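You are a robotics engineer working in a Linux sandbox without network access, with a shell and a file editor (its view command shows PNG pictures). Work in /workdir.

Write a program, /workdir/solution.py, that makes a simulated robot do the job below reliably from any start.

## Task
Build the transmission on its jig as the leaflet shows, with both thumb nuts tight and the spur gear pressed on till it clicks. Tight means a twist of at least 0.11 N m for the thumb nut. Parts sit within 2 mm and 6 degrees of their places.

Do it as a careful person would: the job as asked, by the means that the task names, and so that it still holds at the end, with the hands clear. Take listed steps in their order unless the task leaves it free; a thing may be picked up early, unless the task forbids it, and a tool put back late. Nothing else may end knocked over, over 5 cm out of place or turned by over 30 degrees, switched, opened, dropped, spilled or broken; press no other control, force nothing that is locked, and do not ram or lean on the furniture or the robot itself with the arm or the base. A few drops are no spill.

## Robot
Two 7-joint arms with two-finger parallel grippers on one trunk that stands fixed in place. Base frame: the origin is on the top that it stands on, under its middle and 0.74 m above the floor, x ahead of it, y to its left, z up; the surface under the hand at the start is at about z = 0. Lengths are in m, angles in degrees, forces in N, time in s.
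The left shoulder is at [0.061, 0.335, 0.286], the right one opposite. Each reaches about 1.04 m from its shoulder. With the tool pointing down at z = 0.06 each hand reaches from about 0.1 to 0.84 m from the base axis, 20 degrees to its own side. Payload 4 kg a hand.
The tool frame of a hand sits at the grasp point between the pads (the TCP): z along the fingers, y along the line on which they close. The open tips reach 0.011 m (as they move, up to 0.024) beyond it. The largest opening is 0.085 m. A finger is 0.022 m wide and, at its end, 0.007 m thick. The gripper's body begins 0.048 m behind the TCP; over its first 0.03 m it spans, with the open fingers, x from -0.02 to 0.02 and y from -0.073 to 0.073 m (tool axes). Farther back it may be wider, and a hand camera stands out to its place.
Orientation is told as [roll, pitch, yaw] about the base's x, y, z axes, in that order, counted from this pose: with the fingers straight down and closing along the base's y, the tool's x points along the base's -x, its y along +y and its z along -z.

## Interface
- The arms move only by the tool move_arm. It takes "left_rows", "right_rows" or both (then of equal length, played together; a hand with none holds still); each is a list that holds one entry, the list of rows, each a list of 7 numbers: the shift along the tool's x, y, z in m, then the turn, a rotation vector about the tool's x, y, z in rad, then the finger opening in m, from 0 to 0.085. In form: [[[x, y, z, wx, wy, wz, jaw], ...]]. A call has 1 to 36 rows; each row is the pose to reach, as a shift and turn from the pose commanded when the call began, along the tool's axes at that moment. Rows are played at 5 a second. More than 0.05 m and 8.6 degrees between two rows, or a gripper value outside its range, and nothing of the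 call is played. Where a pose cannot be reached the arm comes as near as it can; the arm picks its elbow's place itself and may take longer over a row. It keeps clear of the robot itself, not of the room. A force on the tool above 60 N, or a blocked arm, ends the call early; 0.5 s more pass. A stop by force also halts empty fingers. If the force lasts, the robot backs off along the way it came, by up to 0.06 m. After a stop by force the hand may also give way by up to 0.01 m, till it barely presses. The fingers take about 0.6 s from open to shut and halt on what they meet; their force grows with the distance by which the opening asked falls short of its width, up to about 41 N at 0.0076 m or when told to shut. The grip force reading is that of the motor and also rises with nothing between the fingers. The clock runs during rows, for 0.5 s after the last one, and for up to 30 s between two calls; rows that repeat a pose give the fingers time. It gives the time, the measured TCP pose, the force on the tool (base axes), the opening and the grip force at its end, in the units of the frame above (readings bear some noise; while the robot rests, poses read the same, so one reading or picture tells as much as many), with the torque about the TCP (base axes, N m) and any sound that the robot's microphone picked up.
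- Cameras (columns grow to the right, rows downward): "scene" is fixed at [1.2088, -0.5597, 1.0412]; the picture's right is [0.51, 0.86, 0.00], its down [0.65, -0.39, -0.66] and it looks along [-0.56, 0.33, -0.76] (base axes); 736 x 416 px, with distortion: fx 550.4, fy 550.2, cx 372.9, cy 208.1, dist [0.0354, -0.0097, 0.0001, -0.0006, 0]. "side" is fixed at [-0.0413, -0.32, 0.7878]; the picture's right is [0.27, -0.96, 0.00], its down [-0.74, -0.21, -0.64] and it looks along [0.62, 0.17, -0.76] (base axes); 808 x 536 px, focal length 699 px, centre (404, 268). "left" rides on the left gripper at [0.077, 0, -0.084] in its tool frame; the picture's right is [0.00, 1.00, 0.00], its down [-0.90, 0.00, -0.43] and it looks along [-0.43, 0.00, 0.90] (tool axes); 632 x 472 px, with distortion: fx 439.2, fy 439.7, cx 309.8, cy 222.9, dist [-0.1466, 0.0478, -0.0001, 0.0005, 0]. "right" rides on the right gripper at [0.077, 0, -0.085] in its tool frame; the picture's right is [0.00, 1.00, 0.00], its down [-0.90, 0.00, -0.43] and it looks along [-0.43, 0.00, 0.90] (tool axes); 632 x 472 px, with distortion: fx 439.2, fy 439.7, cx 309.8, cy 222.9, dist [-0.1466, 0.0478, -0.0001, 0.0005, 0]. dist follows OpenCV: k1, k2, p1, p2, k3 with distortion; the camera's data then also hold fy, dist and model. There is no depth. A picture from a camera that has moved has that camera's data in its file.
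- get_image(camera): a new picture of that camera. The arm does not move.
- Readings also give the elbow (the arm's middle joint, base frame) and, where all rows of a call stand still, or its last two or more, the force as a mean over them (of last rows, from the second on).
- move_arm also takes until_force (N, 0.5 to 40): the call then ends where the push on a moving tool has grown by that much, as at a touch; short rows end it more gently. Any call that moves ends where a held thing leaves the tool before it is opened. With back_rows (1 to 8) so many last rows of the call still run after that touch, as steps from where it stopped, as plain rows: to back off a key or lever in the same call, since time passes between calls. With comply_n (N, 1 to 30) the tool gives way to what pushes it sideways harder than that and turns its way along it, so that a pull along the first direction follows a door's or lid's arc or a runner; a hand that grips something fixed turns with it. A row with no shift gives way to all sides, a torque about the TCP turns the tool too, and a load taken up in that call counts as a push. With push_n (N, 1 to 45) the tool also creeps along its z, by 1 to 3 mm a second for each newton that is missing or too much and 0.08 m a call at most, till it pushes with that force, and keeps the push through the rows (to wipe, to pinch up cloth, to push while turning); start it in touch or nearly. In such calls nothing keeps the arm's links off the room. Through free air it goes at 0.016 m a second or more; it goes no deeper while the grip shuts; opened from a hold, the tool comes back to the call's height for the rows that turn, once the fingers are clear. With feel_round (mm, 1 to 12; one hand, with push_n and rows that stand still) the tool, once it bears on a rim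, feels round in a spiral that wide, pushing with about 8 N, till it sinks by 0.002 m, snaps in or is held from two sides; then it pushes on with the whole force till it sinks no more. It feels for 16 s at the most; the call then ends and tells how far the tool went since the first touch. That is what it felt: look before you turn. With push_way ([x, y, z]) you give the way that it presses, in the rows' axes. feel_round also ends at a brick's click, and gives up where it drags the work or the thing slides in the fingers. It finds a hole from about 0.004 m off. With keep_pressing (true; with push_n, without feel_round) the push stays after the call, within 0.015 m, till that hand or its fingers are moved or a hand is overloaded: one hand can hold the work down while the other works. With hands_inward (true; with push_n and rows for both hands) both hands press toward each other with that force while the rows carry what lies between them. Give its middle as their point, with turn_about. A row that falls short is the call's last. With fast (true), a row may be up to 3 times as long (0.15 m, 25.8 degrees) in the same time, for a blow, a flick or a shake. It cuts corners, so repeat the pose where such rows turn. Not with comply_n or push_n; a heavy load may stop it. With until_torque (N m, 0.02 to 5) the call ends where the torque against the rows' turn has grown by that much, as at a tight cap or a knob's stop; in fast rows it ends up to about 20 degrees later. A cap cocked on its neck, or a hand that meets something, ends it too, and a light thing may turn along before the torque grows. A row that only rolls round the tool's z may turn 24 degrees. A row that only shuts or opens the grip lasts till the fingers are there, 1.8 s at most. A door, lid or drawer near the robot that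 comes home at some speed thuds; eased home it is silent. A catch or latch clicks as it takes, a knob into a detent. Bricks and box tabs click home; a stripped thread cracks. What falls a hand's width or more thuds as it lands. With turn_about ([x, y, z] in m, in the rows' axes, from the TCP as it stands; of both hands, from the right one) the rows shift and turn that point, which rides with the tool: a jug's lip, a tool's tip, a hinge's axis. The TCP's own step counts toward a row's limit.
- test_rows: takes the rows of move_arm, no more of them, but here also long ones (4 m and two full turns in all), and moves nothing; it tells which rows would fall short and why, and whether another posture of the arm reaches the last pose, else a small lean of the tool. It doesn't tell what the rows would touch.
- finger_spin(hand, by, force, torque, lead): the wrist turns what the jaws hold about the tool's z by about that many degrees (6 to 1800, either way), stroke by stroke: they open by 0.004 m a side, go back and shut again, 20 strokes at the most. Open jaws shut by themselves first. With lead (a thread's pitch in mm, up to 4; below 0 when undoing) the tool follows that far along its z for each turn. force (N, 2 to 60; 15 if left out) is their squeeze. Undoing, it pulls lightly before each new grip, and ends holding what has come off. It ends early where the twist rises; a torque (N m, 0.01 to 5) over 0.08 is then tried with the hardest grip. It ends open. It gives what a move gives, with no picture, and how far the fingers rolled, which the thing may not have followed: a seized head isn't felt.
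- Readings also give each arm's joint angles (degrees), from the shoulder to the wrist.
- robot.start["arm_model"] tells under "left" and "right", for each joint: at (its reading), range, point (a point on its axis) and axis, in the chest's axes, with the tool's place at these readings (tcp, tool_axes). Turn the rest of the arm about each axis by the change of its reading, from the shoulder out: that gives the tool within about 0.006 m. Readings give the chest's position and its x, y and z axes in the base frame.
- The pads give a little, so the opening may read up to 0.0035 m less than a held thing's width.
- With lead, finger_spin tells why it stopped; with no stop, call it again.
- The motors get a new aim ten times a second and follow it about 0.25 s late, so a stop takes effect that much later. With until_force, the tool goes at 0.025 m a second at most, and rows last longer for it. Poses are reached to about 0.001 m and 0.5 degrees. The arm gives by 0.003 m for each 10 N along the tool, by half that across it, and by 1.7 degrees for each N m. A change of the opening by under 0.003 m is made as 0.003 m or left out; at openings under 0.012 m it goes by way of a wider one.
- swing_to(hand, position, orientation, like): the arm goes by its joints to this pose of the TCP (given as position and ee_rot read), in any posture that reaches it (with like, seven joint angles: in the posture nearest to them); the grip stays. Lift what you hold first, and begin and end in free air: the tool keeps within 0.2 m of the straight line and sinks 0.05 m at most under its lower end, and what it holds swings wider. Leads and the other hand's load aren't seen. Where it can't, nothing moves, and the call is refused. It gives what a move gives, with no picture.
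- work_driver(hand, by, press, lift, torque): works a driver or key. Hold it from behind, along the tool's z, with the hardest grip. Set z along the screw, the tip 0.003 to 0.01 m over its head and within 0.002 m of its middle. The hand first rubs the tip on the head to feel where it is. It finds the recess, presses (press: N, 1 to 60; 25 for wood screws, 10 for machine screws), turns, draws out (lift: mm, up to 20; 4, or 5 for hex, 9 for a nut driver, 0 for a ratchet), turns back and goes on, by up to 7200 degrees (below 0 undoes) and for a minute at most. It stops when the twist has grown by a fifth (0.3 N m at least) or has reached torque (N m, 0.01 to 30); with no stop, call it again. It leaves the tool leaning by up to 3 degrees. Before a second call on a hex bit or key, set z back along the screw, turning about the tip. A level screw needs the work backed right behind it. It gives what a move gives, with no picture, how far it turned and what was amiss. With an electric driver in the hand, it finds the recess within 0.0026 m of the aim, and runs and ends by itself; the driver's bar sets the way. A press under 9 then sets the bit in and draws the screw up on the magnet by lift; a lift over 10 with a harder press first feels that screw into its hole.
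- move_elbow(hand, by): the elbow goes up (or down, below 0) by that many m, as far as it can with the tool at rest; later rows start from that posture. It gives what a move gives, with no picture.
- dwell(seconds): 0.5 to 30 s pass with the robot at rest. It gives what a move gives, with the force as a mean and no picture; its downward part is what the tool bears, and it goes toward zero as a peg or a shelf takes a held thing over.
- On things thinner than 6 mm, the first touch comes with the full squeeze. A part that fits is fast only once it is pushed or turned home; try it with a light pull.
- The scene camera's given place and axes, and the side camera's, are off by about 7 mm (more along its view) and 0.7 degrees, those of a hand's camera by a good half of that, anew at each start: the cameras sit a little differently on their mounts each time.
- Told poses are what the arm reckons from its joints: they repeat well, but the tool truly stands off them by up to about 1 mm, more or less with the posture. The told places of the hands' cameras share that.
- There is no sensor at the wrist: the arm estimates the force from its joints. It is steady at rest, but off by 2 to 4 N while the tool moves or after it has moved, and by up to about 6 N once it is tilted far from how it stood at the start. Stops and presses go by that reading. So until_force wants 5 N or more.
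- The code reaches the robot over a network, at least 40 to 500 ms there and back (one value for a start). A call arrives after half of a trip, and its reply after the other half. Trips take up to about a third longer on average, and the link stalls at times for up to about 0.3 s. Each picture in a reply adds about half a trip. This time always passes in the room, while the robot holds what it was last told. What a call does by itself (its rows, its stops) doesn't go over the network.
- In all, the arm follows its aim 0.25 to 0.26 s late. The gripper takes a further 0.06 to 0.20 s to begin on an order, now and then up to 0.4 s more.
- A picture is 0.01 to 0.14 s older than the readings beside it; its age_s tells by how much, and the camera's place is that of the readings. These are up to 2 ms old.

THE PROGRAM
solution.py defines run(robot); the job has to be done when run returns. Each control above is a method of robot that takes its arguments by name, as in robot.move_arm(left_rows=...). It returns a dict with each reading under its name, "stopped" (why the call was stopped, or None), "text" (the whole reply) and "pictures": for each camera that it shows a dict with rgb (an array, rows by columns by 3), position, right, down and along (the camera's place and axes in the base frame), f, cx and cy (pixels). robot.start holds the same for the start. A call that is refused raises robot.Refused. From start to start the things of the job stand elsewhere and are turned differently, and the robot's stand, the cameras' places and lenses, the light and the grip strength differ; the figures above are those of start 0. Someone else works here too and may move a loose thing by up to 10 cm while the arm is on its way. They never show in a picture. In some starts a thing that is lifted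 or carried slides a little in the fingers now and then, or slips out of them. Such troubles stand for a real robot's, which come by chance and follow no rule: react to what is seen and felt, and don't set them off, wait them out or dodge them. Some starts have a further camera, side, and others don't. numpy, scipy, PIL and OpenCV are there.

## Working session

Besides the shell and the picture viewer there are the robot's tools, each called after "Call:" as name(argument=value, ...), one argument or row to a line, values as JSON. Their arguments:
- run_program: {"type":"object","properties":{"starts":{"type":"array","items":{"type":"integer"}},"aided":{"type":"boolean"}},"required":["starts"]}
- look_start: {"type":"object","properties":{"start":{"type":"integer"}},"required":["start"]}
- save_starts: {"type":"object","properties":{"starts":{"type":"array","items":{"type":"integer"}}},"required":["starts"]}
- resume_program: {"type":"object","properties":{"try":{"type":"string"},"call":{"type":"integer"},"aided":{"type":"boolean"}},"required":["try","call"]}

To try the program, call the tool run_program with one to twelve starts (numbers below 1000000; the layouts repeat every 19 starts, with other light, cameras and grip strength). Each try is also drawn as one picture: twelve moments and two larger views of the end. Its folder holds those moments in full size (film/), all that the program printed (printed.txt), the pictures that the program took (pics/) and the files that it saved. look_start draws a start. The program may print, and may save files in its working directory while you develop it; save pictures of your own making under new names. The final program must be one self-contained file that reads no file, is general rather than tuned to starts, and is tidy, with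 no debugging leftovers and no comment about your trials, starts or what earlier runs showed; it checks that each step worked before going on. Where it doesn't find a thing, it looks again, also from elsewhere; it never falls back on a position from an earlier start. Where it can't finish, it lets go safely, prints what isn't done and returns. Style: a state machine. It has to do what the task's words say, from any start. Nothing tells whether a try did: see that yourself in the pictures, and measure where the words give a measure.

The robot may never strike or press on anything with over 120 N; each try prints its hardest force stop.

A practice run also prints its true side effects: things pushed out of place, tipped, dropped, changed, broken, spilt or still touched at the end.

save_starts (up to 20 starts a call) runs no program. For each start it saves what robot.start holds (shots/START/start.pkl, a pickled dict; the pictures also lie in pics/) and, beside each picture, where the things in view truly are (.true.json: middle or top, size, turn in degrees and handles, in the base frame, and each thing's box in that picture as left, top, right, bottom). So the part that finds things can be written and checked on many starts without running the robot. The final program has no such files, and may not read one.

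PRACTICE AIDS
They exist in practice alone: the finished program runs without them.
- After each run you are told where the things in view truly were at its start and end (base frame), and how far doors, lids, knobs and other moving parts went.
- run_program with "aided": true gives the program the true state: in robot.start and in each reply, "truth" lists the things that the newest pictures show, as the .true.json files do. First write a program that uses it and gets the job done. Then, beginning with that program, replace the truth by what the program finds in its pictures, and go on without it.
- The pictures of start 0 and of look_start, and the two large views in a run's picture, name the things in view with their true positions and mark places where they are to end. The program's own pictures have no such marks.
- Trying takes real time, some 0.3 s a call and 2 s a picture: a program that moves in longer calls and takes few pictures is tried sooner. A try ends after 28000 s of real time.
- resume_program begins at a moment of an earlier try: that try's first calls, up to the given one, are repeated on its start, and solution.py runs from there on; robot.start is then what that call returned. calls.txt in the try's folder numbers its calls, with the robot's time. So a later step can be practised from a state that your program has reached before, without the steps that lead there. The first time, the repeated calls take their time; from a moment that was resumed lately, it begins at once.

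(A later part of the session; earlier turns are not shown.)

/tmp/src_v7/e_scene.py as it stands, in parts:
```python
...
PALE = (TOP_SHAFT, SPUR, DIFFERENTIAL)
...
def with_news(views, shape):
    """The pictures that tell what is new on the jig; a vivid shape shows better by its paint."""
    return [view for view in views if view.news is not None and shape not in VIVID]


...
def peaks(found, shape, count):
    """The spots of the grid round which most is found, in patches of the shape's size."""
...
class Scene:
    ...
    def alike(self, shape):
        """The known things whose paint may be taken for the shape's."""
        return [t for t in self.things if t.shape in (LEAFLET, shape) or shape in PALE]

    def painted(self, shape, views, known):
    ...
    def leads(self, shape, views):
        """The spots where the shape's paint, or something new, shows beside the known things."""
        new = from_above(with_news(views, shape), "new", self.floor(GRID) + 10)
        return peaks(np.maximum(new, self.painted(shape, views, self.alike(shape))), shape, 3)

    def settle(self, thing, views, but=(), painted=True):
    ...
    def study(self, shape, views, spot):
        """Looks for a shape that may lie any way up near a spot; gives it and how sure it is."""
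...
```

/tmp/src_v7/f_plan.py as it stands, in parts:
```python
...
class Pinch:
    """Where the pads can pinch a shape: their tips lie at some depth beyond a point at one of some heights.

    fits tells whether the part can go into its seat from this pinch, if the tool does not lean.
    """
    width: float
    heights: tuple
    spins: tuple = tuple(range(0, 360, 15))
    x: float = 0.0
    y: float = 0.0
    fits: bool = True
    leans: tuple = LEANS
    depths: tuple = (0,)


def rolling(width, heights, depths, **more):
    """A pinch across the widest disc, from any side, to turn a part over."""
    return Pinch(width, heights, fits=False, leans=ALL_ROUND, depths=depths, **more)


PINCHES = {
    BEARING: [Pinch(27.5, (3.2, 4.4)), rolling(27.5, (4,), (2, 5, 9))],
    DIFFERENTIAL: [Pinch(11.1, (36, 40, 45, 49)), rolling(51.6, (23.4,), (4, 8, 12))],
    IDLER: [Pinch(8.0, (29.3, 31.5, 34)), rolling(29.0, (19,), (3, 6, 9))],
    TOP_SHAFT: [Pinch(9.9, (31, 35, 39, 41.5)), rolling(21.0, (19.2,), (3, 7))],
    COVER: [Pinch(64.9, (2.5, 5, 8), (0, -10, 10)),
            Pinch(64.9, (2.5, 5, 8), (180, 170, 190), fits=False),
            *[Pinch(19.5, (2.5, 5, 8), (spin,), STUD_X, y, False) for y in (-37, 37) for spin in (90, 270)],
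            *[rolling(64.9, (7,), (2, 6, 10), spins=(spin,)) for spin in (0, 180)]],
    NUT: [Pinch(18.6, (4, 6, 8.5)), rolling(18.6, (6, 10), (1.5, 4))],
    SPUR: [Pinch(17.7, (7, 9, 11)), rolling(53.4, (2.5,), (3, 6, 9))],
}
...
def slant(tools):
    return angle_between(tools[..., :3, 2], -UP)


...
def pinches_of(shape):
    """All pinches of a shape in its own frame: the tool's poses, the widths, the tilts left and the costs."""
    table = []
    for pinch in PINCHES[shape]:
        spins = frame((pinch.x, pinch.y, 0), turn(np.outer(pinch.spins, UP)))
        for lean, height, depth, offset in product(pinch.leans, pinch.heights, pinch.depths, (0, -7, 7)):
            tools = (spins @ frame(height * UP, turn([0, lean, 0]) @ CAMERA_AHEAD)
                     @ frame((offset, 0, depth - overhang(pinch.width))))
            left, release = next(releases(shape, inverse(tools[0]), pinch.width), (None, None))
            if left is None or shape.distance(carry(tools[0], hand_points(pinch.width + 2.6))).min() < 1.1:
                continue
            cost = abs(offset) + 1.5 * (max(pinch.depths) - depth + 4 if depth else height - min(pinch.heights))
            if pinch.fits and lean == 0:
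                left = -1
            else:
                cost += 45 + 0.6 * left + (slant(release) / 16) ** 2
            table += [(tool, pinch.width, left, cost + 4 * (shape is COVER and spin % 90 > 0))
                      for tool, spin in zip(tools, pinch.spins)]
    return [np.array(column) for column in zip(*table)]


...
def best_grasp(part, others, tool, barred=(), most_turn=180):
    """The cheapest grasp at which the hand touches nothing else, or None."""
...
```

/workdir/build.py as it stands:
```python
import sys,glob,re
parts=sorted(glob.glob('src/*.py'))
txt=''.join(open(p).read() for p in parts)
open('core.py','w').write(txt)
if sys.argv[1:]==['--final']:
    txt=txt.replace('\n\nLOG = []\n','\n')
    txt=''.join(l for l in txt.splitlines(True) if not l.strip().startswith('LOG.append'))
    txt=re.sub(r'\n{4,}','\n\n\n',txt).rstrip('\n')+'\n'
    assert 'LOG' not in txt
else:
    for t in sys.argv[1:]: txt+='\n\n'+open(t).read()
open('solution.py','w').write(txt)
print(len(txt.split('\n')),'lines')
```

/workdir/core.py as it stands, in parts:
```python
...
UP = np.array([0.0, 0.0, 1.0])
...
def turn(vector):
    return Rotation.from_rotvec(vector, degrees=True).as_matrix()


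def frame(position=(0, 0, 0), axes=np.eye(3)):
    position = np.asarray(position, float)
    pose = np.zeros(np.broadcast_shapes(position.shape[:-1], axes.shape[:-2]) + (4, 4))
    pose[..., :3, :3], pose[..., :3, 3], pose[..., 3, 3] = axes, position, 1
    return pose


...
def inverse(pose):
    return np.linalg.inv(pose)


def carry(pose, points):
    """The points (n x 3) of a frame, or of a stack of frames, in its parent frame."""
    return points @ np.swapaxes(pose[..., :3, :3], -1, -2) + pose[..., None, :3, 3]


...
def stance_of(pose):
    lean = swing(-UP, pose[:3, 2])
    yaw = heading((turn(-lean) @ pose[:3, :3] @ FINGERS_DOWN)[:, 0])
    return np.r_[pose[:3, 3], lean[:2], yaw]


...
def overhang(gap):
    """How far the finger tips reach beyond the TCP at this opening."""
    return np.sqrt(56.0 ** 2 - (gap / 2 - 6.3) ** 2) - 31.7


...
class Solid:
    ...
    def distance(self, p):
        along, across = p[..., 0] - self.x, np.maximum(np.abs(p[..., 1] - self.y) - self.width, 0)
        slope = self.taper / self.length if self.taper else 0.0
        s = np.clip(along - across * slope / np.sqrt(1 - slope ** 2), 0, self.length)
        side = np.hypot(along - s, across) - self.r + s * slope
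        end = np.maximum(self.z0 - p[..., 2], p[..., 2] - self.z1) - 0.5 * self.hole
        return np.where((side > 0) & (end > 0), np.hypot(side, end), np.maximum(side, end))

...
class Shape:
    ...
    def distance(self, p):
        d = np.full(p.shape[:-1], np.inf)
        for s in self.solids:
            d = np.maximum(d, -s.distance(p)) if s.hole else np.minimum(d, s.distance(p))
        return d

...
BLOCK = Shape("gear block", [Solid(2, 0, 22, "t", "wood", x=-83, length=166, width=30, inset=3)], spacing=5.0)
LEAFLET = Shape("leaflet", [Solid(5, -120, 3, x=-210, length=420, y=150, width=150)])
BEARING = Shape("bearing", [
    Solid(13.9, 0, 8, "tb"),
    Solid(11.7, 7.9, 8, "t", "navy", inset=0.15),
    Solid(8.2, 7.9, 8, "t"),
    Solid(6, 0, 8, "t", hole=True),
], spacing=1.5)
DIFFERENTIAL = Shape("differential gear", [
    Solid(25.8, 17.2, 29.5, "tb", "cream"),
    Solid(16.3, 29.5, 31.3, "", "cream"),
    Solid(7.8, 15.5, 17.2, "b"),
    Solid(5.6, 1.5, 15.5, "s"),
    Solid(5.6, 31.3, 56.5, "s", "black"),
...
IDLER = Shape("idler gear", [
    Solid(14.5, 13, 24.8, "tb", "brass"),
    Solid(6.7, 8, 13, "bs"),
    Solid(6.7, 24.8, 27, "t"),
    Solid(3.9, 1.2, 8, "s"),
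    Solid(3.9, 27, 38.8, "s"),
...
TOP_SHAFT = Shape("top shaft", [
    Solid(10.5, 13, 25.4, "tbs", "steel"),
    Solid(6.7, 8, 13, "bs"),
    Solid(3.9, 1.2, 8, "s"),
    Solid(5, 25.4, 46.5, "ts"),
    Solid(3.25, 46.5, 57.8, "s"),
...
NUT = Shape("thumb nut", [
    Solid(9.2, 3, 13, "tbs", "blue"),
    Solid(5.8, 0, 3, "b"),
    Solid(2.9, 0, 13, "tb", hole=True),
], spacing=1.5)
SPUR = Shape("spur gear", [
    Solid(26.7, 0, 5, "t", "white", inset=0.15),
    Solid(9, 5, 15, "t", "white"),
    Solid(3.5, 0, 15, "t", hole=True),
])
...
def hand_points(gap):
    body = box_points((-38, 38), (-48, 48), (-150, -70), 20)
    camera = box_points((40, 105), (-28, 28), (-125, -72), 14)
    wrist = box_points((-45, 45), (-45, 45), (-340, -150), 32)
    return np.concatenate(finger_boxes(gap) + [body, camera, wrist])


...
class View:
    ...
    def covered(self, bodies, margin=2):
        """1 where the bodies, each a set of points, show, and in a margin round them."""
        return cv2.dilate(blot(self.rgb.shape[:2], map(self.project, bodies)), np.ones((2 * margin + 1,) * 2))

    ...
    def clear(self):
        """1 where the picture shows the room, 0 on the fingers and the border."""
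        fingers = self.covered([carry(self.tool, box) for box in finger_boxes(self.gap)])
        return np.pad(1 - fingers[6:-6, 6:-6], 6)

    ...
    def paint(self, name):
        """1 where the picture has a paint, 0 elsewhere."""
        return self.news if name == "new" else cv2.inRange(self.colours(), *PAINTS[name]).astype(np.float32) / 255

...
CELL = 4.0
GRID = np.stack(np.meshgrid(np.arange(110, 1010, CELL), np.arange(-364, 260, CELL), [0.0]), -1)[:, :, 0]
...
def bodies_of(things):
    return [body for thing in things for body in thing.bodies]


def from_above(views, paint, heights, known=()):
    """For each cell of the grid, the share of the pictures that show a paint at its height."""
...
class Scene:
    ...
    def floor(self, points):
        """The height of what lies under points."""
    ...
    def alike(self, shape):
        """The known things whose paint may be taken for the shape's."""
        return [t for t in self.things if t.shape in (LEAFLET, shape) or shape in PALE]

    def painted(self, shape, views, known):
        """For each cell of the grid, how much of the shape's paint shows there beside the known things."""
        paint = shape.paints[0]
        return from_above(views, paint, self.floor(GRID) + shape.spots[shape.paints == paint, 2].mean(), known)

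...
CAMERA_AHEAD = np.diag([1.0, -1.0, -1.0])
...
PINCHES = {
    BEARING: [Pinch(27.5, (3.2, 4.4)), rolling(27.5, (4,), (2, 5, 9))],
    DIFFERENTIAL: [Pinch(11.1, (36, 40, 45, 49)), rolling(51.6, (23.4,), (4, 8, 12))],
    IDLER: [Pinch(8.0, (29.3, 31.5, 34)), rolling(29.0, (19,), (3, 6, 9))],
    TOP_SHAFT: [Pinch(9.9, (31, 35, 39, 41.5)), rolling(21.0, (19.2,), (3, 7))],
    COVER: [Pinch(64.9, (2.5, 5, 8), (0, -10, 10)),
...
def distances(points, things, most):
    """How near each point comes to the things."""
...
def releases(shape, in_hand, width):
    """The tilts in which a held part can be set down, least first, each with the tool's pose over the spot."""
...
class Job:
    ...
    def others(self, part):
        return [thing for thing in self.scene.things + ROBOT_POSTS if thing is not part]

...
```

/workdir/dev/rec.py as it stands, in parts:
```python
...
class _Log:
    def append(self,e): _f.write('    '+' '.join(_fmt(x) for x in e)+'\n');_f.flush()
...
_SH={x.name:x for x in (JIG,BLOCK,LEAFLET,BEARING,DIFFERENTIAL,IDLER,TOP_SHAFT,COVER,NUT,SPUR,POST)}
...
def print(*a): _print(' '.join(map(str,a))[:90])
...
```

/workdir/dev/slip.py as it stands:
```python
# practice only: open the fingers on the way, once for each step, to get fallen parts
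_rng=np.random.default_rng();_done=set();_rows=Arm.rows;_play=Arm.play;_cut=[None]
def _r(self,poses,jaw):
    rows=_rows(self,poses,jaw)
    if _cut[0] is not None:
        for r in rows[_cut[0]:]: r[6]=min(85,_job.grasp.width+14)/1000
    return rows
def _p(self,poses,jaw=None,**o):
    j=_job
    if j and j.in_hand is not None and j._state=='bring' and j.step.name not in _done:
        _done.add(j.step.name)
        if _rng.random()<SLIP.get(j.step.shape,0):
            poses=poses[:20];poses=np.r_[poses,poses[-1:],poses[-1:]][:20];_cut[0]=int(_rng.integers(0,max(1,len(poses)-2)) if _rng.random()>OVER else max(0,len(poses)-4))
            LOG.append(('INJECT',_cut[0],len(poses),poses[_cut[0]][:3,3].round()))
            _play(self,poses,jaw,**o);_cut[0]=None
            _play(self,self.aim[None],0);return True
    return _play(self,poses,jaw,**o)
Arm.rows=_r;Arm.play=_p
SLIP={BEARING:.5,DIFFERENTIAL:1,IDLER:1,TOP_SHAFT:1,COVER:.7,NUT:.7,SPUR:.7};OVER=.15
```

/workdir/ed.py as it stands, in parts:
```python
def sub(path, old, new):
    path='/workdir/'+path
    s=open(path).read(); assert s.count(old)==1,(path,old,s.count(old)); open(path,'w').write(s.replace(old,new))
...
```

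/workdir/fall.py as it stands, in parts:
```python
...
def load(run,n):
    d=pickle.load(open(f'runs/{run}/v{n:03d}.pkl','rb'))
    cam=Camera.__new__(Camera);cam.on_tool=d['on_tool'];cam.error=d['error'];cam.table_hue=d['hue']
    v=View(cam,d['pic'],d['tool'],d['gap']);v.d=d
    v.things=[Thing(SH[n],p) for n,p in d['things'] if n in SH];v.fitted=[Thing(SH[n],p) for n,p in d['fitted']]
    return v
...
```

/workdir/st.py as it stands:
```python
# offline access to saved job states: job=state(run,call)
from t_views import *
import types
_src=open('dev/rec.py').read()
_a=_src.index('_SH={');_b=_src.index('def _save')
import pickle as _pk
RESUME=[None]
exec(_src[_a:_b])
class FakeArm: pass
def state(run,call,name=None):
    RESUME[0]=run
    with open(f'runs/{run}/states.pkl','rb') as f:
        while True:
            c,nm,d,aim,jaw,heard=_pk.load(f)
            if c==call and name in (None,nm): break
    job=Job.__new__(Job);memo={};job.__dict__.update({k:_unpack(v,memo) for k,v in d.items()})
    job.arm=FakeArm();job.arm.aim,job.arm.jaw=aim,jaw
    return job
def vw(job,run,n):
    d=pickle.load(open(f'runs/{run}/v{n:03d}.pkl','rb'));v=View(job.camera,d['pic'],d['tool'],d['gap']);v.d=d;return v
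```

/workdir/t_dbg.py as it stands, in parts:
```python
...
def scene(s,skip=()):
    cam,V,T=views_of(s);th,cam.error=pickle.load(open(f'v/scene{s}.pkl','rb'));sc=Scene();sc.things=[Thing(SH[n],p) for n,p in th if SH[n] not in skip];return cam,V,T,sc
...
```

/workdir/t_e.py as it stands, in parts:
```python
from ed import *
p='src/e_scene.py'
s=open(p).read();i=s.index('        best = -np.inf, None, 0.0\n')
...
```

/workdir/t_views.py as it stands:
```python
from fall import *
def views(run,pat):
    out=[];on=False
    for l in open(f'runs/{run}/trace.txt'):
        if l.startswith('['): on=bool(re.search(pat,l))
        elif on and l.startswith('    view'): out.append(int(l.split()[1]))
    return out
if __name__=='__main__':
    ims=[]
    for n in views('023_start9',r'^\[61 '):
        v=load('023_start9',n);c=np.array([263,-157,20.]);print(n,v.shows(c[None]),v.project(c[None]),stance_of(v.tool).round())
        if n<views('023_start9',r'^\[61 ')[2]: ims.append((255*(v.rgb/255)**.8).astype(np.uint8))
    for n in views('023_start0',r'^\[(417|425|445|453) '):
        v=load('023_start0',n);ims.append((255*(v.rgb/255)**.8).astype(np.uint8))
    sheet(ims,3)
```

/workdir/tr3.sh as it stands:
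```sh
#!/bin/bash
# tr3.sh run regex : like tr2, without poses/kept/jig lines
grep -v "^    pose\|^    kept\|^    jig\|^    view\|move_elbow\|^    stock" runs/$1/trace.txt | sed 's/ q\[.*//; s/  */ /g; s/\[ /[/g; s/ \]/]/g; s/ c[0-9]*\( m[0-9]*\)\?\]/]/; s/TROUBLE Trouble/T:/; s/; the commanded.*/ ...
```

View /workdir/v/a.png

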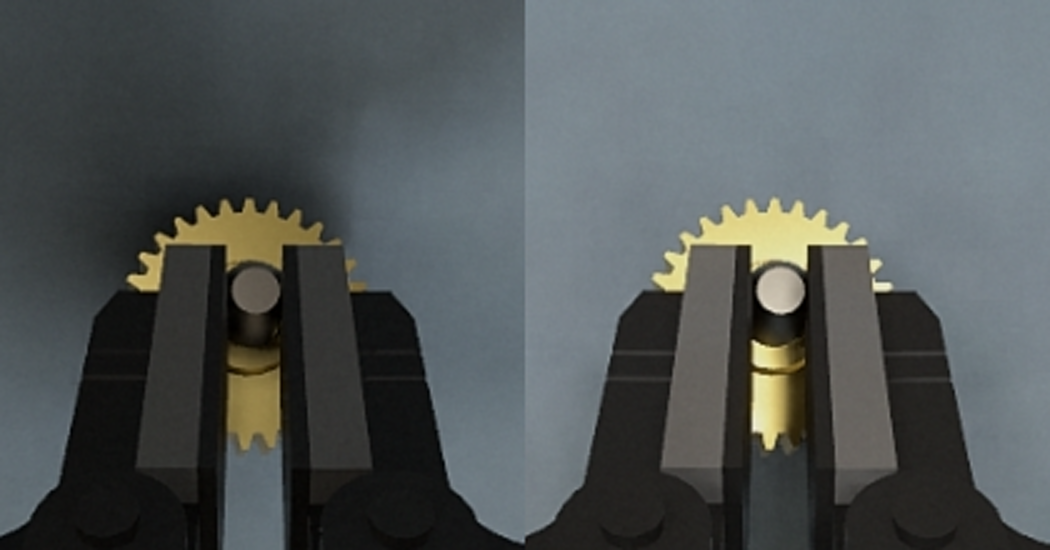

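```bash
cd /workdir && export OMP_NUM_THREADS=1; python3 - <<'E'
from core import *
TOP={BEARING:8,DIFFERENTIAL:56.5,IDLER:38.8,TOP_SHAFT:46.5,NUT:13,SPUR:15}
for shape in (IDLER,DIFFERENTIAL,TOP_SHAFT,NUT,SPUR,BEARING):
    p=PINCHES[shape][0];print(shape.name)
    for lean in (20,35,41,47,53):
        out=[]
        for h in sorted(set(p.heights)|{min(p.heights)+k for k in ((1,3.3) if shape is IDLER else ())}):
            for off in (0,-4,4,-7,7,-9,9):
                tool=frame(h*UP,turn([0,lean,0])@CAMERA_AHEAD)@frame((off,0,-overhang(p.width)))
                c=shape.distance(carry(tool,hand_points(p.width+2.6))).min()
                if c>=1.1 and next(releases(shape,inverse(tool),p.width),None):
                    pts=carry(inverse(tool),np.outer(np.linspace(h,TOP[shape],20),UP))
                    bite=np.minimum(overhang(p.width)-pts[:,2],11-np.abs(pts[:,0])).max()
                    out.append((round(bite,1),h,off))
        out.sort(reverse=True);print('  ',lean,[(float(a),b,c) for a,b,c in out[:9]])
E
```

```text
idler gear
   20 [(8.9, 29.3, -4), (8.0, 30.3, 0), (8.0, 30.3, -4), (6.9, 31.5, 0), (6.9, 31.5, -4), (6.9, 30.3, -7), (6.5, 31.5, -7), (5.8, 32.6, 0), (5.8, 32.6, -4)]
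   35 [(7.4, 29.3, -9), (6.9, 30.3, -9), (6.0, 31.5, -4), (6.0, 31.5, -7), (6.0, 31.5, -9), (5.1, 32.6, 0), (5.1, 32.6, -4), (5.1, 32.6, -7), (5.1, 32.6, -9)]
   41 [(6.4, 30.3, -9), (5.5, 31.5, -7), (5.5, 31.5, -9), (4.7, 32.6, -4), (4.7, 32.6, -7), (4.7, 32.6, -9), (3.6, 34, 0), (3.6, 34, -4), (3.6, 34, -7)]
   47 [(5.8, 30.3, -9), (5.0, 31.5, -7), (5.0, 31.5, -9), (4.2, 32.6, -7), (4.2, 32.6, -9), (3.3, 34, 0), (3.3, 34, -4), (3.3, 34, -7), (3.3, 34, -9)]
   53 [(5.1, 30.3, -9), (4.4, 31.5, -7), (4.4, 31.5, -9), (3.7, 32.6, -7), (3.7, 32.6, -9), (2.9, 34, -4), (2.9, 34, -7), (2.9, 34, -9)]
differential gear
   20 [(11.0, 36, -7), (10.9, 36, -4), (10.8, 45, -4), (10.8, 40, -4), (9.6, 40, -7), (9.0, 36, -9), (8.0, 45, 0), (8.0, 40, 0), (7.9, 45, -7)]
   35 [(11.0, 40, -9), (10.7, 36, -9), (10.6, 36, -7), (10.5, 40, -7), (9.4, 45, -7), (8.8, 45, -4), (8.6, 45, -9), (8.5, 40, -4), (6.4, 45, 0)]
   41 [(10.6, 36, -9), (10.5, 40, -9), (9.5, 40, -7), (9.5, 36, -7), (8.7, 45, -7), (8.7, 45, -9), (7.9, 45, -4), (7.9, 40, -4), (5.9, 40, 0)]
   47 [(9.6, 36, -9), (9.5, 40, -9), (8.5, 40, -7), (8.5, 36, -7), (7.8, 45, -7), (7.8, 45, -9), (7.1, 40, -4), (7.0, 45, -4), (5.2, 45, 0)]
   53 [(8.4, 40, -9), (8.4, 36, -9), (7.7, 36, -7), (7.6, 40, -7), (6.9, 45, -7), (6.9, 45, -9), (6.3, 45, -4), (6.3, 40, -4), (4.7, 45, 0)]
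top shaft
   20 [(10.8, 35, -4), (10.8, 31, -4), (9.3, 31, -7), (8.0, 35, 0), (7.9, 35, -7), (7.9, 31, 0), (7.3, 31, -9), (7.0, 39, 0), (7.0, 39, -4)]
   35 [(10.9, 31, -9), (10.5, 31, -7), (9.4, 35, -7), (8.8, 35, -4), (8.7, 31, -4), (8.6, 35, -9), (6.4, 35, 0), (6.1, 39, 0), (6.1, 39, -4)]
   41 [(10.5, 31, -9), (9.4, 31, -7), (8.7, 35, -7), (8.7, 35, -9), (7.9, 35, -4), (5.8, 35, 0), (5.7, 39, 0), (5.7, 39, -4), (5.7, 39, -7)]
   47 [(9.5, 31, -9), (8.5, 31, -7), (7.8, 35, -7), (7.8, 35, -9), (7.0, 35, -4), (5.2, 35, 0), (5.1, 39, 0), (5.1, 39, -4), (5.1, 39, -7)]
   53 [(8.3, 31, -9), (7.6, 31, -7), (6.9, 35, -7), (6.9, 35, -9), (6.3, 35, -4), (4.5, 39, 0), (4.5, 39, -4), (4.5, 39, -7), (4.5, 39, -9)]
thumb nut
   20 [(8.5, 4, -4), (8.0, 4, 0), (7.1, 4, -7), (6.6, 6, 0), (6.6, 6, -4), (6.4, 6, -7), (5.1, 6, 4), (5.1, 4, 4), (5.1, 4, -9)]
   35 [(7.4, 4, -4), (7.4, 4, -7), (7.2, 4, -9), (6.4, 4, 0), (5.7, 6, 0), (5.7, 6, -4), (5.7, 6, -7), (5.7, 6, -9), (4.0, 6, 4)]
   41 [(6.8, 4, -4), (6.8, 4, -7), (6.8, 4, -9), (5.7, 4, 0), (5.3, 6, 0), (5.3, 6, -4), (5.3, 6, -7), (5.3, 6, -9), (3.6, 6, 4)]
   47 [(6.1, 4, -4), (6.1, 4, -7), (6.1, 4, -9), (5.2, 4, 0), (4.8, 6, 0), (4.8, 6, -4), (4.8, 6, -7), (4.8, 6, -9), (3.3, 6, 4)]
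   53 [(5.4, 4, -4), (5.4, 4, -7), (5.4, 4, -9), (4.6, 4, 0), (4.2, 6, 0), (4.2, 6, -4), (4.2, 6, -7), (4.2, 6, -9), (2.9, 6, 4)]
spur gear
   20 [(5.6, 9, -4), (5.6, 9, -7), (4.7, 7, -9), (4.1, 9, -9), (3.8, 11, 0), (3.8, 11, -4), (3.8, 11, -7), (3.4, 11, -9)]
   35 [(4.9, 9, -7), (4.9, 9, -9), (3.3, 11, -4), (3.3, 11, -7), (3.3, 11, -9)]
   41 [(4.5, 9, -7), (4.5, 9, -9), (3.0, 11, -4), (3.0, 11, -7), (3.0, 11, -9)]
   47 [(4.1, 9, -7), (4.1, 9, -9), (2.7, 11, -7), (2.7, 11, -9)]
   53 [(3.6, 9, -9), (2.4, 11, -7), (2.4, 11, -9)]
bearing
   20 [(4.5, 3.2, 4), (4.5, 3.2, 0), (4.5, 3.2, -4), (4.5, 3.2, -7), (3.6, 3.2, -9), (3.4, 4.4, 4), (3.4, 4.4, 0), (3.4, 4.4, -4), (3.4, 4.4, -7)]
   35 [(3.9, 3.2, 4), (3.9, 3.2, 0), (3.9, 3.2, -4), (3.9, 3.2, -7), (3.9, 3.2, -9), (2.9, 4.4, 4), (2.9, 4.4, 0), (2.9, 4.4, -4), (2.9, 4.4, -7)]
   41 [(3.6, 3.2, 4), (3.6, 3.2, 0), (3.6, 3.2, -4), (3.6, 3.2, -7), (3.6, 3.2, -9), (2.7, 4.4, 4), (2.7, 4.4, 0), (2.7, 4.4, -4), (2.7, 4.4, -7)]
   47 [(3.3, 3.2, 4), (3.3, 3.2, 0), (3.3, 3.2, -4), (3.3, 3.2, -7), (3.3, 3.2, -9), (2.5, 4.4, 4), (2.5, 4.4, 0), (2.5, 4.4, -4), (2.5, 4.4, -7)]
   53 [(2.9, 3.2, 4), (2.9, 3.2, 0), (2.9, 3.2, -4), (2.9, 3.2, -7), (2.9, 3.2, -9), (2.2, 4.4, 4), (2.2, 4.4, 0), (2.2, 4.4, -4), (2.2, 4.4, -7)]
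```

```bash
cd /workdir && python3 - <<'E'
from ed import sub
sub('src/f_plan.py','''    fits tells whether the part can go into its seat from this pinch, if the tool does not lean.
    """
    width: float
    heights: tuple
''','''    The pinched faces end at top. fits tells whether the part can go into its seat from this pinch,
    if the tool does not lean.
    """
    width: float
    top: float
    heights: tuple
''')
sub('src/f_plan.py','''    return Pinch(width, heights, fits=False''','''    return Pinch(width, np.inf, heights, fits=False''')
s=open('src/f_plan.py').read()
for a,b in (('Pinch(27.5, (','Pinch(27.5, 8, ('),('Pinch(11.1, (','Pinch(11.1, 56.5, ('),('Pinch(8.0, (','Pinch(8.0, 38.8, ('),('Pinch(9.9, (','Pinch(9.9, 46.5, ('),('Pinch(64.9, (','Pinch(64.9, 14, ('),('Pinch(19.5, (','Pinch(19.5, 14, ('),('Pinch(18.6, (','Pinch(18.6, 13, ('),('Pinch(17.7, (','Pinch(17.7, 15, (')):
    assert a in s; s=s.replace(a,b)
open('src/f_plan.py','w').write(s)
sub('src/f_plan.py','''                cost += 45 + 0.6 * left + (slant(release) / 16) ** 2
''','''                bite = (pinch.top - height) * abs(np.cos(np.radians(lean)))
                cost += 45 + 0.6 * left + (slant(release) / 16) ** 2 + 4 * max(0, 6 - bite)
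''')
E
python3 build.py dev/rec.py; export OMP_NUM_THREADS=1; python3 - <<'E'
from st import *
j=state('038_start128',265)
p=[t for t in j.scene.things if t.shape is IDLER][0]
g=best_grasp(p,j.others(p),j.arm.aim)
print(g.cost,g.left,stance_of(g.tool).round(),carry(inverse(g.tool)@p.pose,np.array([[0,0,27],[0,0,38.8]])).round(1))
E
for r in 122 124 128 129; do echo == $r; N=14 L=300 W=150 ./tr3.sh 038_start$r "T:|located|grasp .* [0-9.]* [0-9.]* [0-9][0-9]*\.?[0-9]* [0-9.]*$" | grep -v "not in sight" | head -11; done
```

```text
1864 lines
68.26855016383047 0 [ 290. -201.   41.   39.   11.   18.] [[-2.1  0.  28.2]
 [ 3.4  0.  17.8]]
== 122
[37 t52] lower bearing: study | located idler gear [290 20 15] [287.84 23.19 15.59] 49.00 (0.83)
[128 t208] idler gear: choose | grasp [287 41 46 -21 -1 -87] 8.00 24.00 0 56.89
[215 t342] cover: pick | T: not in the fingers, which read 0.0 mm
[259 t407] cover: study | located cover [558 -332 15] [552.58 -326.38 9.31] 0.06 (0.90)
[473 t1086] spur gear: choose | grasp [860 -32 33 -0 -35 -180] 17.70 33.70 0 65.97
== 124
[85 t109] differential gear: pick | T: not in the fingers, which read 0.0 mm
[130 t154] differential gear: study | located differential gear [422 -188 15] [427.87 -192.89 25.63] 40.50 (0.83)
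[147 t187] differential gear: pick | ! 153 move_arm stopped in row 4: the held thing left the tool | T: not in the fingers, which read 0.0 mm
[192 t232] differential gear: study | located differential gear [446 -200 15] [452.17 -205.67 25.6] 40.53 (0.84)
[300 t359] cover: choose | grasp [865 -85 23 -17 -37 156] 64.90 80.90 0 74.77
[310 t373] cover: set_down | ! 312 move_arm stopped in row 5: the held thing left the tool | T: stopped in row 5: the held thing left the tool
[352 t418] cover: study | located cover [854 -124 15] [859.65 -125.49 9.27] 0.02 (0.93)
[365 t443] cover: choose | grasp [830 -105 23 -20 -29 -34] 64.90 80.90 0 63.69
[427 t526] first thumb nut: choose | grasp [669 68 28 0 -10 180] 18.60 34.60 0 46.18
[504 t784] second thumb nut: choose | grasp [732 68 29 -0 -20 -180] 18.60 34.60 0 51.92
== 128
[41 t64] lower bearing: pick | T: not in the fingers, which read 0.0 mm
[86 t122] lower bearing: study | located bearing [410 -116 15] [403.13 -116.11 4.03] 0.01 (0.97)
[154 t213] differential gear: offer | slid 7.28 | T: the part has slid in the fingers
[210 t278] idler gear: bring | ! 212 move_arm heard: thud | stopped in row 6: the held thing left the tool | T: stopped in row 6: the held thing left the tool
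[252 t324] idler gear: study | located idler gear [290 -172 15] [288.77 -177.87 15.55] 48.95 (0.84)
[265 t351] idler gear: choose | grasp [288 -191 49 7 9 57] 8.00 24.00 0 66.77
[276 t374] idler gear: set_down | ! 281 move_arm stopped in row 2: the held thing left the tool | T: not in the fingers, which read 0.0 mm
[321 t428] idler gear: study | located idler gear [398 -16 36.8] [414.8 -7.11 14.46] 127.00 (0.05) | located idler gear [378 -16 36.8] [400.86 -7.31 14.44] 127.00 (0.00) | located idler gear [418 -16 36.8] [420.16 -6.91 15.58] 48.97 (0.06)
[400 t554] idler gear: study | located idler gear [310 -20 36.89] [322.84 -12.2 25.39] 92.66 (0.00) | located idler gear [390 -16 36.89] [397.93 -19.2 29.21] 134.76 (0.03) | located idler gear [370 -20 36.89] [386.34 -14.7 28.02] 85.57 (0.00)
[480 t679] idler gear: study | located idler gear [398 -16 36.87] [414.94 -8.51 15.58] 49.00 (0.08) | located idler gear [378 -16 36.87] [406.8 -8.1 18.01] 3.94 (0.00) | located idler gear [418 -20 36.87] [420.21 -6.88 15.57] 48.97 (0.09)
[559 t803] idler gear: study | located idler gear [394 -16 36.81] [364.82 -14.82 31.3] 10.86 (0.02) | located idler gear [374 -16 36.81] [385.27 -16.59 27.01] 50.59 (0.02) | located idler gear [414 -20 36.81] [420.08 -5.97 14.53] 90.00 (0.07)
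== 129
[47 t73] lower bearing: bring | ! 49 move_arm stopped in row 4: the held thing left the tool | T: stopped in row 4: the held thing left the tool
[89 t120] lower bearing: study | located bearing [594 24 15] [588.73 22.38 4.01] 0.00 (0.93)
[106 t150] lower bearing: pick | T: not in the fingers, which read 0.0 mm
[151 t200] lower bearing: study | located bearing [634 -36 15] [629.21 -35.07 4.01] 0.00 (0.96)
[310 t394] cover: bring | ! 312 move_arm stopped in row 4: the held thing left the tool | T: stopped in row 4: the held thing left the tool
[351 t439] cover: study | located cover [682 -208 15] [679.67 -206.59 9.23] 0.03 (0.90)
[460 t761] second thumb nut: choose | grasp [751 -17 28 3 -10 -165] 18.60 34.60 0 46.51
[586 t1081] spur gear: choose | grasp [759 60 34 5 -19 -165] 17.70 33.70 0 55.14
[590 t1086] spur gear: pick | T: the fingers met something on the way down: stopped in row 9: the force on the tool changed by as much as was asked
[632 t1133] spur gear: choose | grasp [758 59 34 5 -19 -165] 17.70 33.70 0 58.73
```

```bash
cd /workdir && export OMP_NUM_THREADS=1; cat > t_lead2.py <<'E'
from st import *
import re,glob
def pk(found,shape,count):
    size, spots = 0.45 * shape.radius / CELL, []
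    found = cv2.GaussianBlur(found, (0, 0), size) - 0.6 * cv2.GaussianBlur(found, (0, 0), 3 * size)
    while len(spots) < count and found.max() > 0.02:
        s=GRID[np.unravel_index(found.argmax(), found.shape)];spots.append((int(s[0]),int(s[1]),round(float(found.max()),2)))
        found[np.abs(GRID - s).max(-1) < max(17, shape.radius / 2)] = 0
    return spots
for run,call in (('036_start119',236),('036_start119',314),('036_start119',375),('038_start128',252),('038_start128',321)):
    j=state(run,call,'study');s=j.scene;sh=IDLER
    print(run,call,pk(s.painted(sh,j.views,s.alike(sh)),sh,6))
    print('     masked',pk(s.painted(sh,j.views,s.alike(sh)+[t for t in s.things if t.shape is BLOCK]),sh,4))
    print('     new',pk(from_above([v for v in j.views if v.news is not None],'new',s.floor(GRID)+10),sh,3))
E
python3 t_lead2.py; grep -h "located" runs/0{34,36,38}_start*/trace.txt | awk '{s=$NF; gsub(/[()]/,"",s); n=$2" "$3; if(s+0<0.45) b[$2]++; else g[$2]++} END{for(k in g) print k,"good",g[k],"bad",b[k]+0}'
```

```text
036_start119 236 [(566, -68, 0.6), (386, -16, 0.48), (406, -20, 0.45), (366, -20, 0.41), (318, -16, 0.34), (426, -20, 0.27)]
     masked [(566, -68, 0.6), (546, -68, 0.26), (586, -68, 0.22), (566, -88, 0.15)]
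     new [(566, -68, 0.72), (546, -68, 0.36), (586, -64, 0.35)]
036_start119 314 [(562, -76, 0.61), (386, -16, 0.43), (406, -20, 0.42), (366, -20, 0.39), (542, -76, 0.29), (426, -20, 0.28)]
     masked [(562, -76, 0.61), (542, -76, 0.29), (582, -76, 0.17), (558, -96, 0.17)]
     new [(562, -76, 0.72), (562, -56, 0.33), (542, -76, 0.3)]
036_start119 375 [(406, -20, 0.65), (282, -24, 0.65), (314, -20, 0.62), (350, -20, 0.62), (386, -20, 0.61), (578, -72, 0.58)]
     masked [(578, -72, 0.58), (598, -68, 0.3), (558, -80, 0.22), (578, -92, 0.2)]
     new [(578, -72, 0.71), (598, -72, 0.35), (558, -72, 0.3)]
038_start128 252 [(290, -172, 0.52), (398, -16, 0.36), (378, -16, 0.31), (418, -16, 0.28), (358, -20, 0.24), (338, -16, 0.2)]
     masked [(290, -172, 0.52), (270, -172, 0.14), (310, -176, 0.1), (290, -192, 0.09)]
     new [(542, -68, 0.09), (538, -48, 0.04), (542, -88, 0.04)]
038_start128 321 [(398, -16, 0.36), (378, -16, 0.31), (418, -16, 0.28), (358, -20, 0.23), (338, -16, 0.18), (410, -36, 0.1)]
     masked [(542, -76, 0.03)]
     new [(542, -64, 0.08), (542, -84, 0.04), (538, -44, 0.04)]
spur good 2 bad 0
idler good 8 bad 30
differential good 7 bad 1
thumb good 11 bad 0
bearing good 8 bad 0
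top good 1 bad 0
cover good 6 bad 0
```

```bash
cd /workdir && export OMP_NUM_THREADS=1; cat > t_wood.py <<'E'
from st import *
import glob,os
for path in sorted(glob.glob('runs/03[468]_start*')):
    run=os.path.basename(path)
    with open(path+'/states.pkl','rb') as f:
        while True:
            c,nm,*_=pickle.load(f)
            if nm=='study':break
    j=state(run,c,'study');b=[t for t in j.scene.things if t.shape is BLOCK]
    if not b: print(run,'no block');continue
    out={}
    for p in ('brass','steel','cream','white','wood'):
        num=den=0
        for v in j.views:
            m=v.covered(b[0].bodies,0)*v.clear()*(1-v.covered(bodies_of([j.jig]),3));num+=(m*v.paint(p)).sum();den+=m.sum()
        out[p]=round(float(num/den),2)
    print(run[-3:],*out.values())
E
python3 t_wood.py | paste - - -
```

```text
106 0.1 0.04 0.0 0.0 0.93	107 0.15 0.06 0.0 0.0 0.9	108 0.1 0.07 0.0 0.01 0.91
109 0.15 0.06 0.0 0.01 0.91	110 0.15 0.06 0.0 0.01 0.91	111 0.17 0.07 0.01 0.0 0.9
112 0.08 0.05 0.0 0.0 0.92	113 0.23 0.06 0.0 0.0 0.92	114 0.09 0.05 0.0 0.01 0.92
115 0.2 0.06 0.0 0.01 0.92	116 0.14 0.06 0.0 0.0 0.91	117 0.18 0.06 0.0 0.0 0.92
118 0.1 0.06 0.0 0.01 0.92	119 0.26 0.05 0.0 0.0 0.92	120 0.18 0.05 0.01 0.0 0.92
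121 0.15 0.06 0.0 0.01 0.92	122 0.12 0.07 0.0 0.01 0.9	123 0.16 0.05 0.0 0.0 0.92
124 0.15 0.06 0.01 0.0 0.91	125 0.13 0.06 0.0 0.01 0.92	126 0.16 0.06 0.0 0.0 0.9
127 0.12 0.05 0.0 0.0 0.92	128 0.15 0.06 0.0 0.01 0.91	129 0.14 0.06 0.0 0.01 0.92
```

```bash
cd /workdir && python3 - <<'E'
from ed import sub
sub('src/e_scene.py','''        return [t for t in self.things if t.shape in (LEAFLET, shape) or shape in PALE]
''','''        return [t for t in self.things if t.shape in (LEAFLET, shape) or shape in PALE and t.shape is not BLOCK]
''')
sub('src/e_scene.py','''        """The spots where the shape's paint, or something new, shows beside the known things."""
        new = from_above(with_news(views, shape), "new", self.floor(GRID) + 10)
        return peaks(np.maximum(new, self.painted(shape, views, self.alike(shape))), shape, 3)
''','''        """Three spots where the shape's paint, or something new, shows beside the known things.

        Wood may pass for brass, so one at most lies on the gear block.
        """
        new = from_above(with_news(views, shape), "new", self.floor(GRID) + 10)
        spots = np.reshape(peaks(np.maximum(new, self.painted(shape, views, self.alike(shape))), shape, 15), (-1, 3))
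        wooden = distances(spots + 10 * UP, [t for t in self.things if t.shape is BLOCK], 10) < 10
        return list(spots[~wooden | (np.cumsum(wooden) == 1)][:3])
''')
E
python3 build.py dev/rec.py; export OMP_NUM_THREADS=1; cat > t_lead3.py <<'E'
from st import *
import re,glob,os
for path in sorted(glob.glob('runs/03[468]_start*')):
    run=os.path.basename(path);txt=open(path+'/trace.txt').read()
    for m in re.finditer(r'\[(\d+) [^\n]*: study[^\n]*\n((?:    [^\n]*\n)*)',txt):
        good=[(a,np.array(b.split(),float)) for a,b,c in re.findall(r'located (.*?) \[[^\]]*\] \[([^\]]*)\] [\d.]+ \(([\d. ]+)\)',m[2]) if max(map(float,c.split()))>.45]
        if not good: continue
        j=state(run,int(m[1]),'study');name,at=good[0];sh=_SH[name] if '_SH' in globals() else {s.name:s for s in PINCHES}[name]
        print(run[-3:],m[1],name,[int(np.linalg.norm((s-at)[:2])) for s in j.scene.leads(sh,j.views)])
E
python3 t_lead3.py | paste - - 
```

```text
1869 lines
107 89 bearing [5, 15, 298]	107 417 thumb nut [2]
108 223 cover [4, 27, 37]	108 483 spur gear [2, 17, 19]
109 389 bearing [5, 79, 14]	111 38 idler gear [134, 1, 18]
112 37 idler gear [1, 200, 19]	113 390 bearing [7, 13, 19]
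114 37 differential gear [8, 16, 18]	116 37 top shaft [109, 622, 92]
117 227 cover [4, 35, 28]	118 37 differential gear [10, 19, 24]
119 138 differential gear [13, 12, 15]	119 236 idler gear [1, 186, 19]
119 314 idler gear [2, 184, 17]	119 375 idler gear [178, 1, 21]
119 583 cover [4, 28, 37]	120 37 differential gear [8, 20, 21]
120 101 bearing [5, 14, 148]	120 217 differential gear [7, 20, 23]
120 561 bearing [4, 15, 157]	120 680 spur gear [1, 18, 19]
121 300 thumb nut [2, 39, 45]	121 362 thumb nut [1, 42, 48]
121 424 thumb nut [2, 42, 25]	121 486 thumb nut [2, 39, 44]
121 548 thumb nut [2, 42, 48]	121 611 thumb nut [2, 42, 25]
121 673 thumb nut [1, 39, 43]	121 736 thumb nut [2, 42, 48]
121 798 thumb nut [1, 42, 25]	121 861 thumb nut [2, 39, 45]
122 37 idler gear [3, 89, 22]	122 259 cover [7, 38, 27]
124 130 differential gear [7, 18, 16]	124 192 differential gear [8, 19, 17]
124 352 cover [5, 26, 38]	128 86 bearing [6, 13, 411]
128 252 idler gear [5, 195, 19]	129 89 bearing [5, 161, 180]
129 151 bearing [4, 114, 15]	129 351 cover [2, 34, 30]
```

```bash
cd /workdir && export OMP_NUM_THREADS=1; ls runs | sed -n '/^02[6-9]\|^03[0-3]/p' | cut -c1-3 | uniq -c | paste - - - - - - - -; cat > t_lead4.py <<'E'
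from st import *
import re,glob,os
def old(s,shape,views):
    new = from_above(with_news(views, shape), "new", s.floor(GRID) + 10)
    return peaks(np.maximum(new, s.painted(shape, views, [t for t in s.things if t.shape in (LEAFLET, shape) or shape in PALE])), shape, 3)
for path in sorted(glob.glob('runs/02[6-9]_start*')+glob.glob('runs/03[0-6]_start*')):
    run=os.path.basename(path)
    if not os.path.exists(path+'/trace.txt'): continue
    txt=open(path+'/trace.txt').read()
    for m in re.finditer(r'\[(\d+) [^\n]*: study[^\n]*\n((?:    [^\n]*\n)*)',txt):
        good=[(a,np.array(b.split(),float)) for a,b,c in re.findall(r'located (top shaft|spur gear) \[[^\]]*\] \[([^\]]*)\] [\d.]+ \(?([\d. ]+)\)?',m[2]) if max(map(float,c.split()))>.45]
        if not good: continue
        try: j=state(run,int(m[1]),'study')
        except Exception as e: print(run,'x',repr(e)[:40]);continue
        name,at=good[0];sh={s.name:s for s in PINCHES}[name]
        f=lambda L:[int(np.linalg.norm((s-at)[:2])) for s in L]
        print(run,m[1],name[:4],at.round(),f(j.scene.leads(sh,j.views)),f(old(j.scene,sh,j.views)))
E
python3 t_lead4.py | head -40
```

```text
      1 026	      1 027	      1 028	      1 029	      1 030	      1 031	      1 032	      1 033
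034_start108 483 spur [705.  10.   7.] [2, 17, 19] [2, 17, 19]
036_start116 37 top  [242. -79.  30.] [109, 622, 92] [109, 622, 92]
036_start120 680 spur [ 710. -151.    7.] [1, 18, 19] [1, 18, 19]
```

```bash
cd /workdir && export OMP_NUM_THREADS=1; ls runs | sed -n '/^02[0-5]/p' | cut -c1-3 | uniq -c | paste - - - - - - - -; grep -l "top shaft: study" runs/0[23]*/trace.txt | paste - - - -; sed -i "s/runs\/02\[6-9\]_start\*/runs\/02[1-9]_start*/" t_lead4.py; python3 t_lead4.py 2>&1 | head -30; cat t_lead.py | head -30
```

```text
     12 020	     12 021	      6 022	      2 023	     12 024	      6 025		
runs/023_start0/trace.txt	runs/024_start1/trace.txt	runs/024_start13/trace.txt	runs/024_start17/trace.txt
runs/024_start2/trace.txt	runs/024_start7/trace.txt		
023_start0 541 top  [ 402. -244.   10.] [8, 12, 23] [8, 12, 23]
023_start0 612 top  [ 587. -153.   10.] [2, 18, 22] [2, 18, 22]
024_start1 555 top  [575. -58.  52.] [12, 10, 29] [12, 10, 29]
024_start1 638 top  [575. -58.  51.] [12, 10, 29] [12, 10, 29]
024_start1 716 top  [575. -58.  52.] [12, 10, 29] [12, 10, 29]
024_start1 794 top  [575. -58.  52.] [12, 10, 29] [12, 10, 29]
024_start1 872 top  [575. -58.  52.] [12, 10, 29] [12, 10, 29]
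024_start1 955 top  [574. -58.  52.] [12, 10, 29] [12, 10, 29]
024_start1 1532 spur [ 677. -157.    7.] [3, 16, 18] [3, 16, 18]
024_start13 610 top  [569. -33.  33.] [311, 292, 5] [311, 292, 5]
024_start13 708 top  [ 569. -219.   30.] [1, 363, 20] [1, 20, 18]
024_start13 1197 spur [ 615. -102.   16.] [14, 24, 5] [14, 24, 5]
024_start17 413 top  [ 540. -185.   10.] [8, 13, 26] [8, 13, 26]
024_start18 334 spur [ 761. -183.    7.] [0, 19, 19] [0, 19, 19]
024_start2 37 top  [242. -80.  30.] [625, 109, 606] [625, 109, 606]
024_start2 419 top  [ 356. -144.   10.] [10, 10, 30] [10, 10, 30]
024_start7 358 top  [ 301. -111.   30.] [2, 22, 17] [2, 22, 17]
025_start102 37 top  [ 303. -109.   30.] [218, 91, 94] [218, 91, 94]
034_start108 483 spur [705.  10.   7.] [2, 17, 19] [2, 17, 19]
036_start116 37 top  [242. -79.  30.] [109, 622, 92] [109, 622, 92]
036_start120 680 spur [ 710. -151.    7.] [1, 18, 19] [1, 18, 19]
from fall import *
import sys,time
from multiprocessing import Pool
cv2.setNumThreads(1)
def one(run):
    fs=sorted(glob.glob(f'runs/{run}/v*.pkl'));vs=[]
    for n in range(len(fs)):
        v=load(run,n)
        if v.d['state']!='survey': last=v;break
        vs.append(v)
    for v in vs: v.camera=last.camera
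    out=[]
    for p in last.things:
        if p.shape not in PINCHES: continue
        sc=Scene();sc.things=[t for t in last.things if t is not p]
        L=sc.leads(p.shape,vs);d=[np.linalg.norm(p.centre[:2]-l[:2]) for l in L]
        if not d or d[0]>15: out.append(f'{p.shape.name[:3]} {p.centre[:2].round()} '+' '.join(f'{l[:2]}' for l in L))
    return run+' '+' | '.join(out)
if __name__=='__main__':
    runs=[r[5:] for p in sys.argv[1:] for r in sorted(glob.glob('runs/'+p))]
    for t in Pool(2).imap(one,runs): print(t,flush=True)
```

```bash
cd /workdir && sed -i 's/^SLIP=.*/SLIP={BEARING:.35,DIFFERENTIAL:.5,IDLER:.6,TOP_SHAFT:.6,COVER:.5,NUT:.5,SPUR:.5};OVER=.2/' dev/slip.py && python3 build.py dev/rec.py dev/slip.py && cp -r src /tmp/src_v8
```

```text
1890 lines
```

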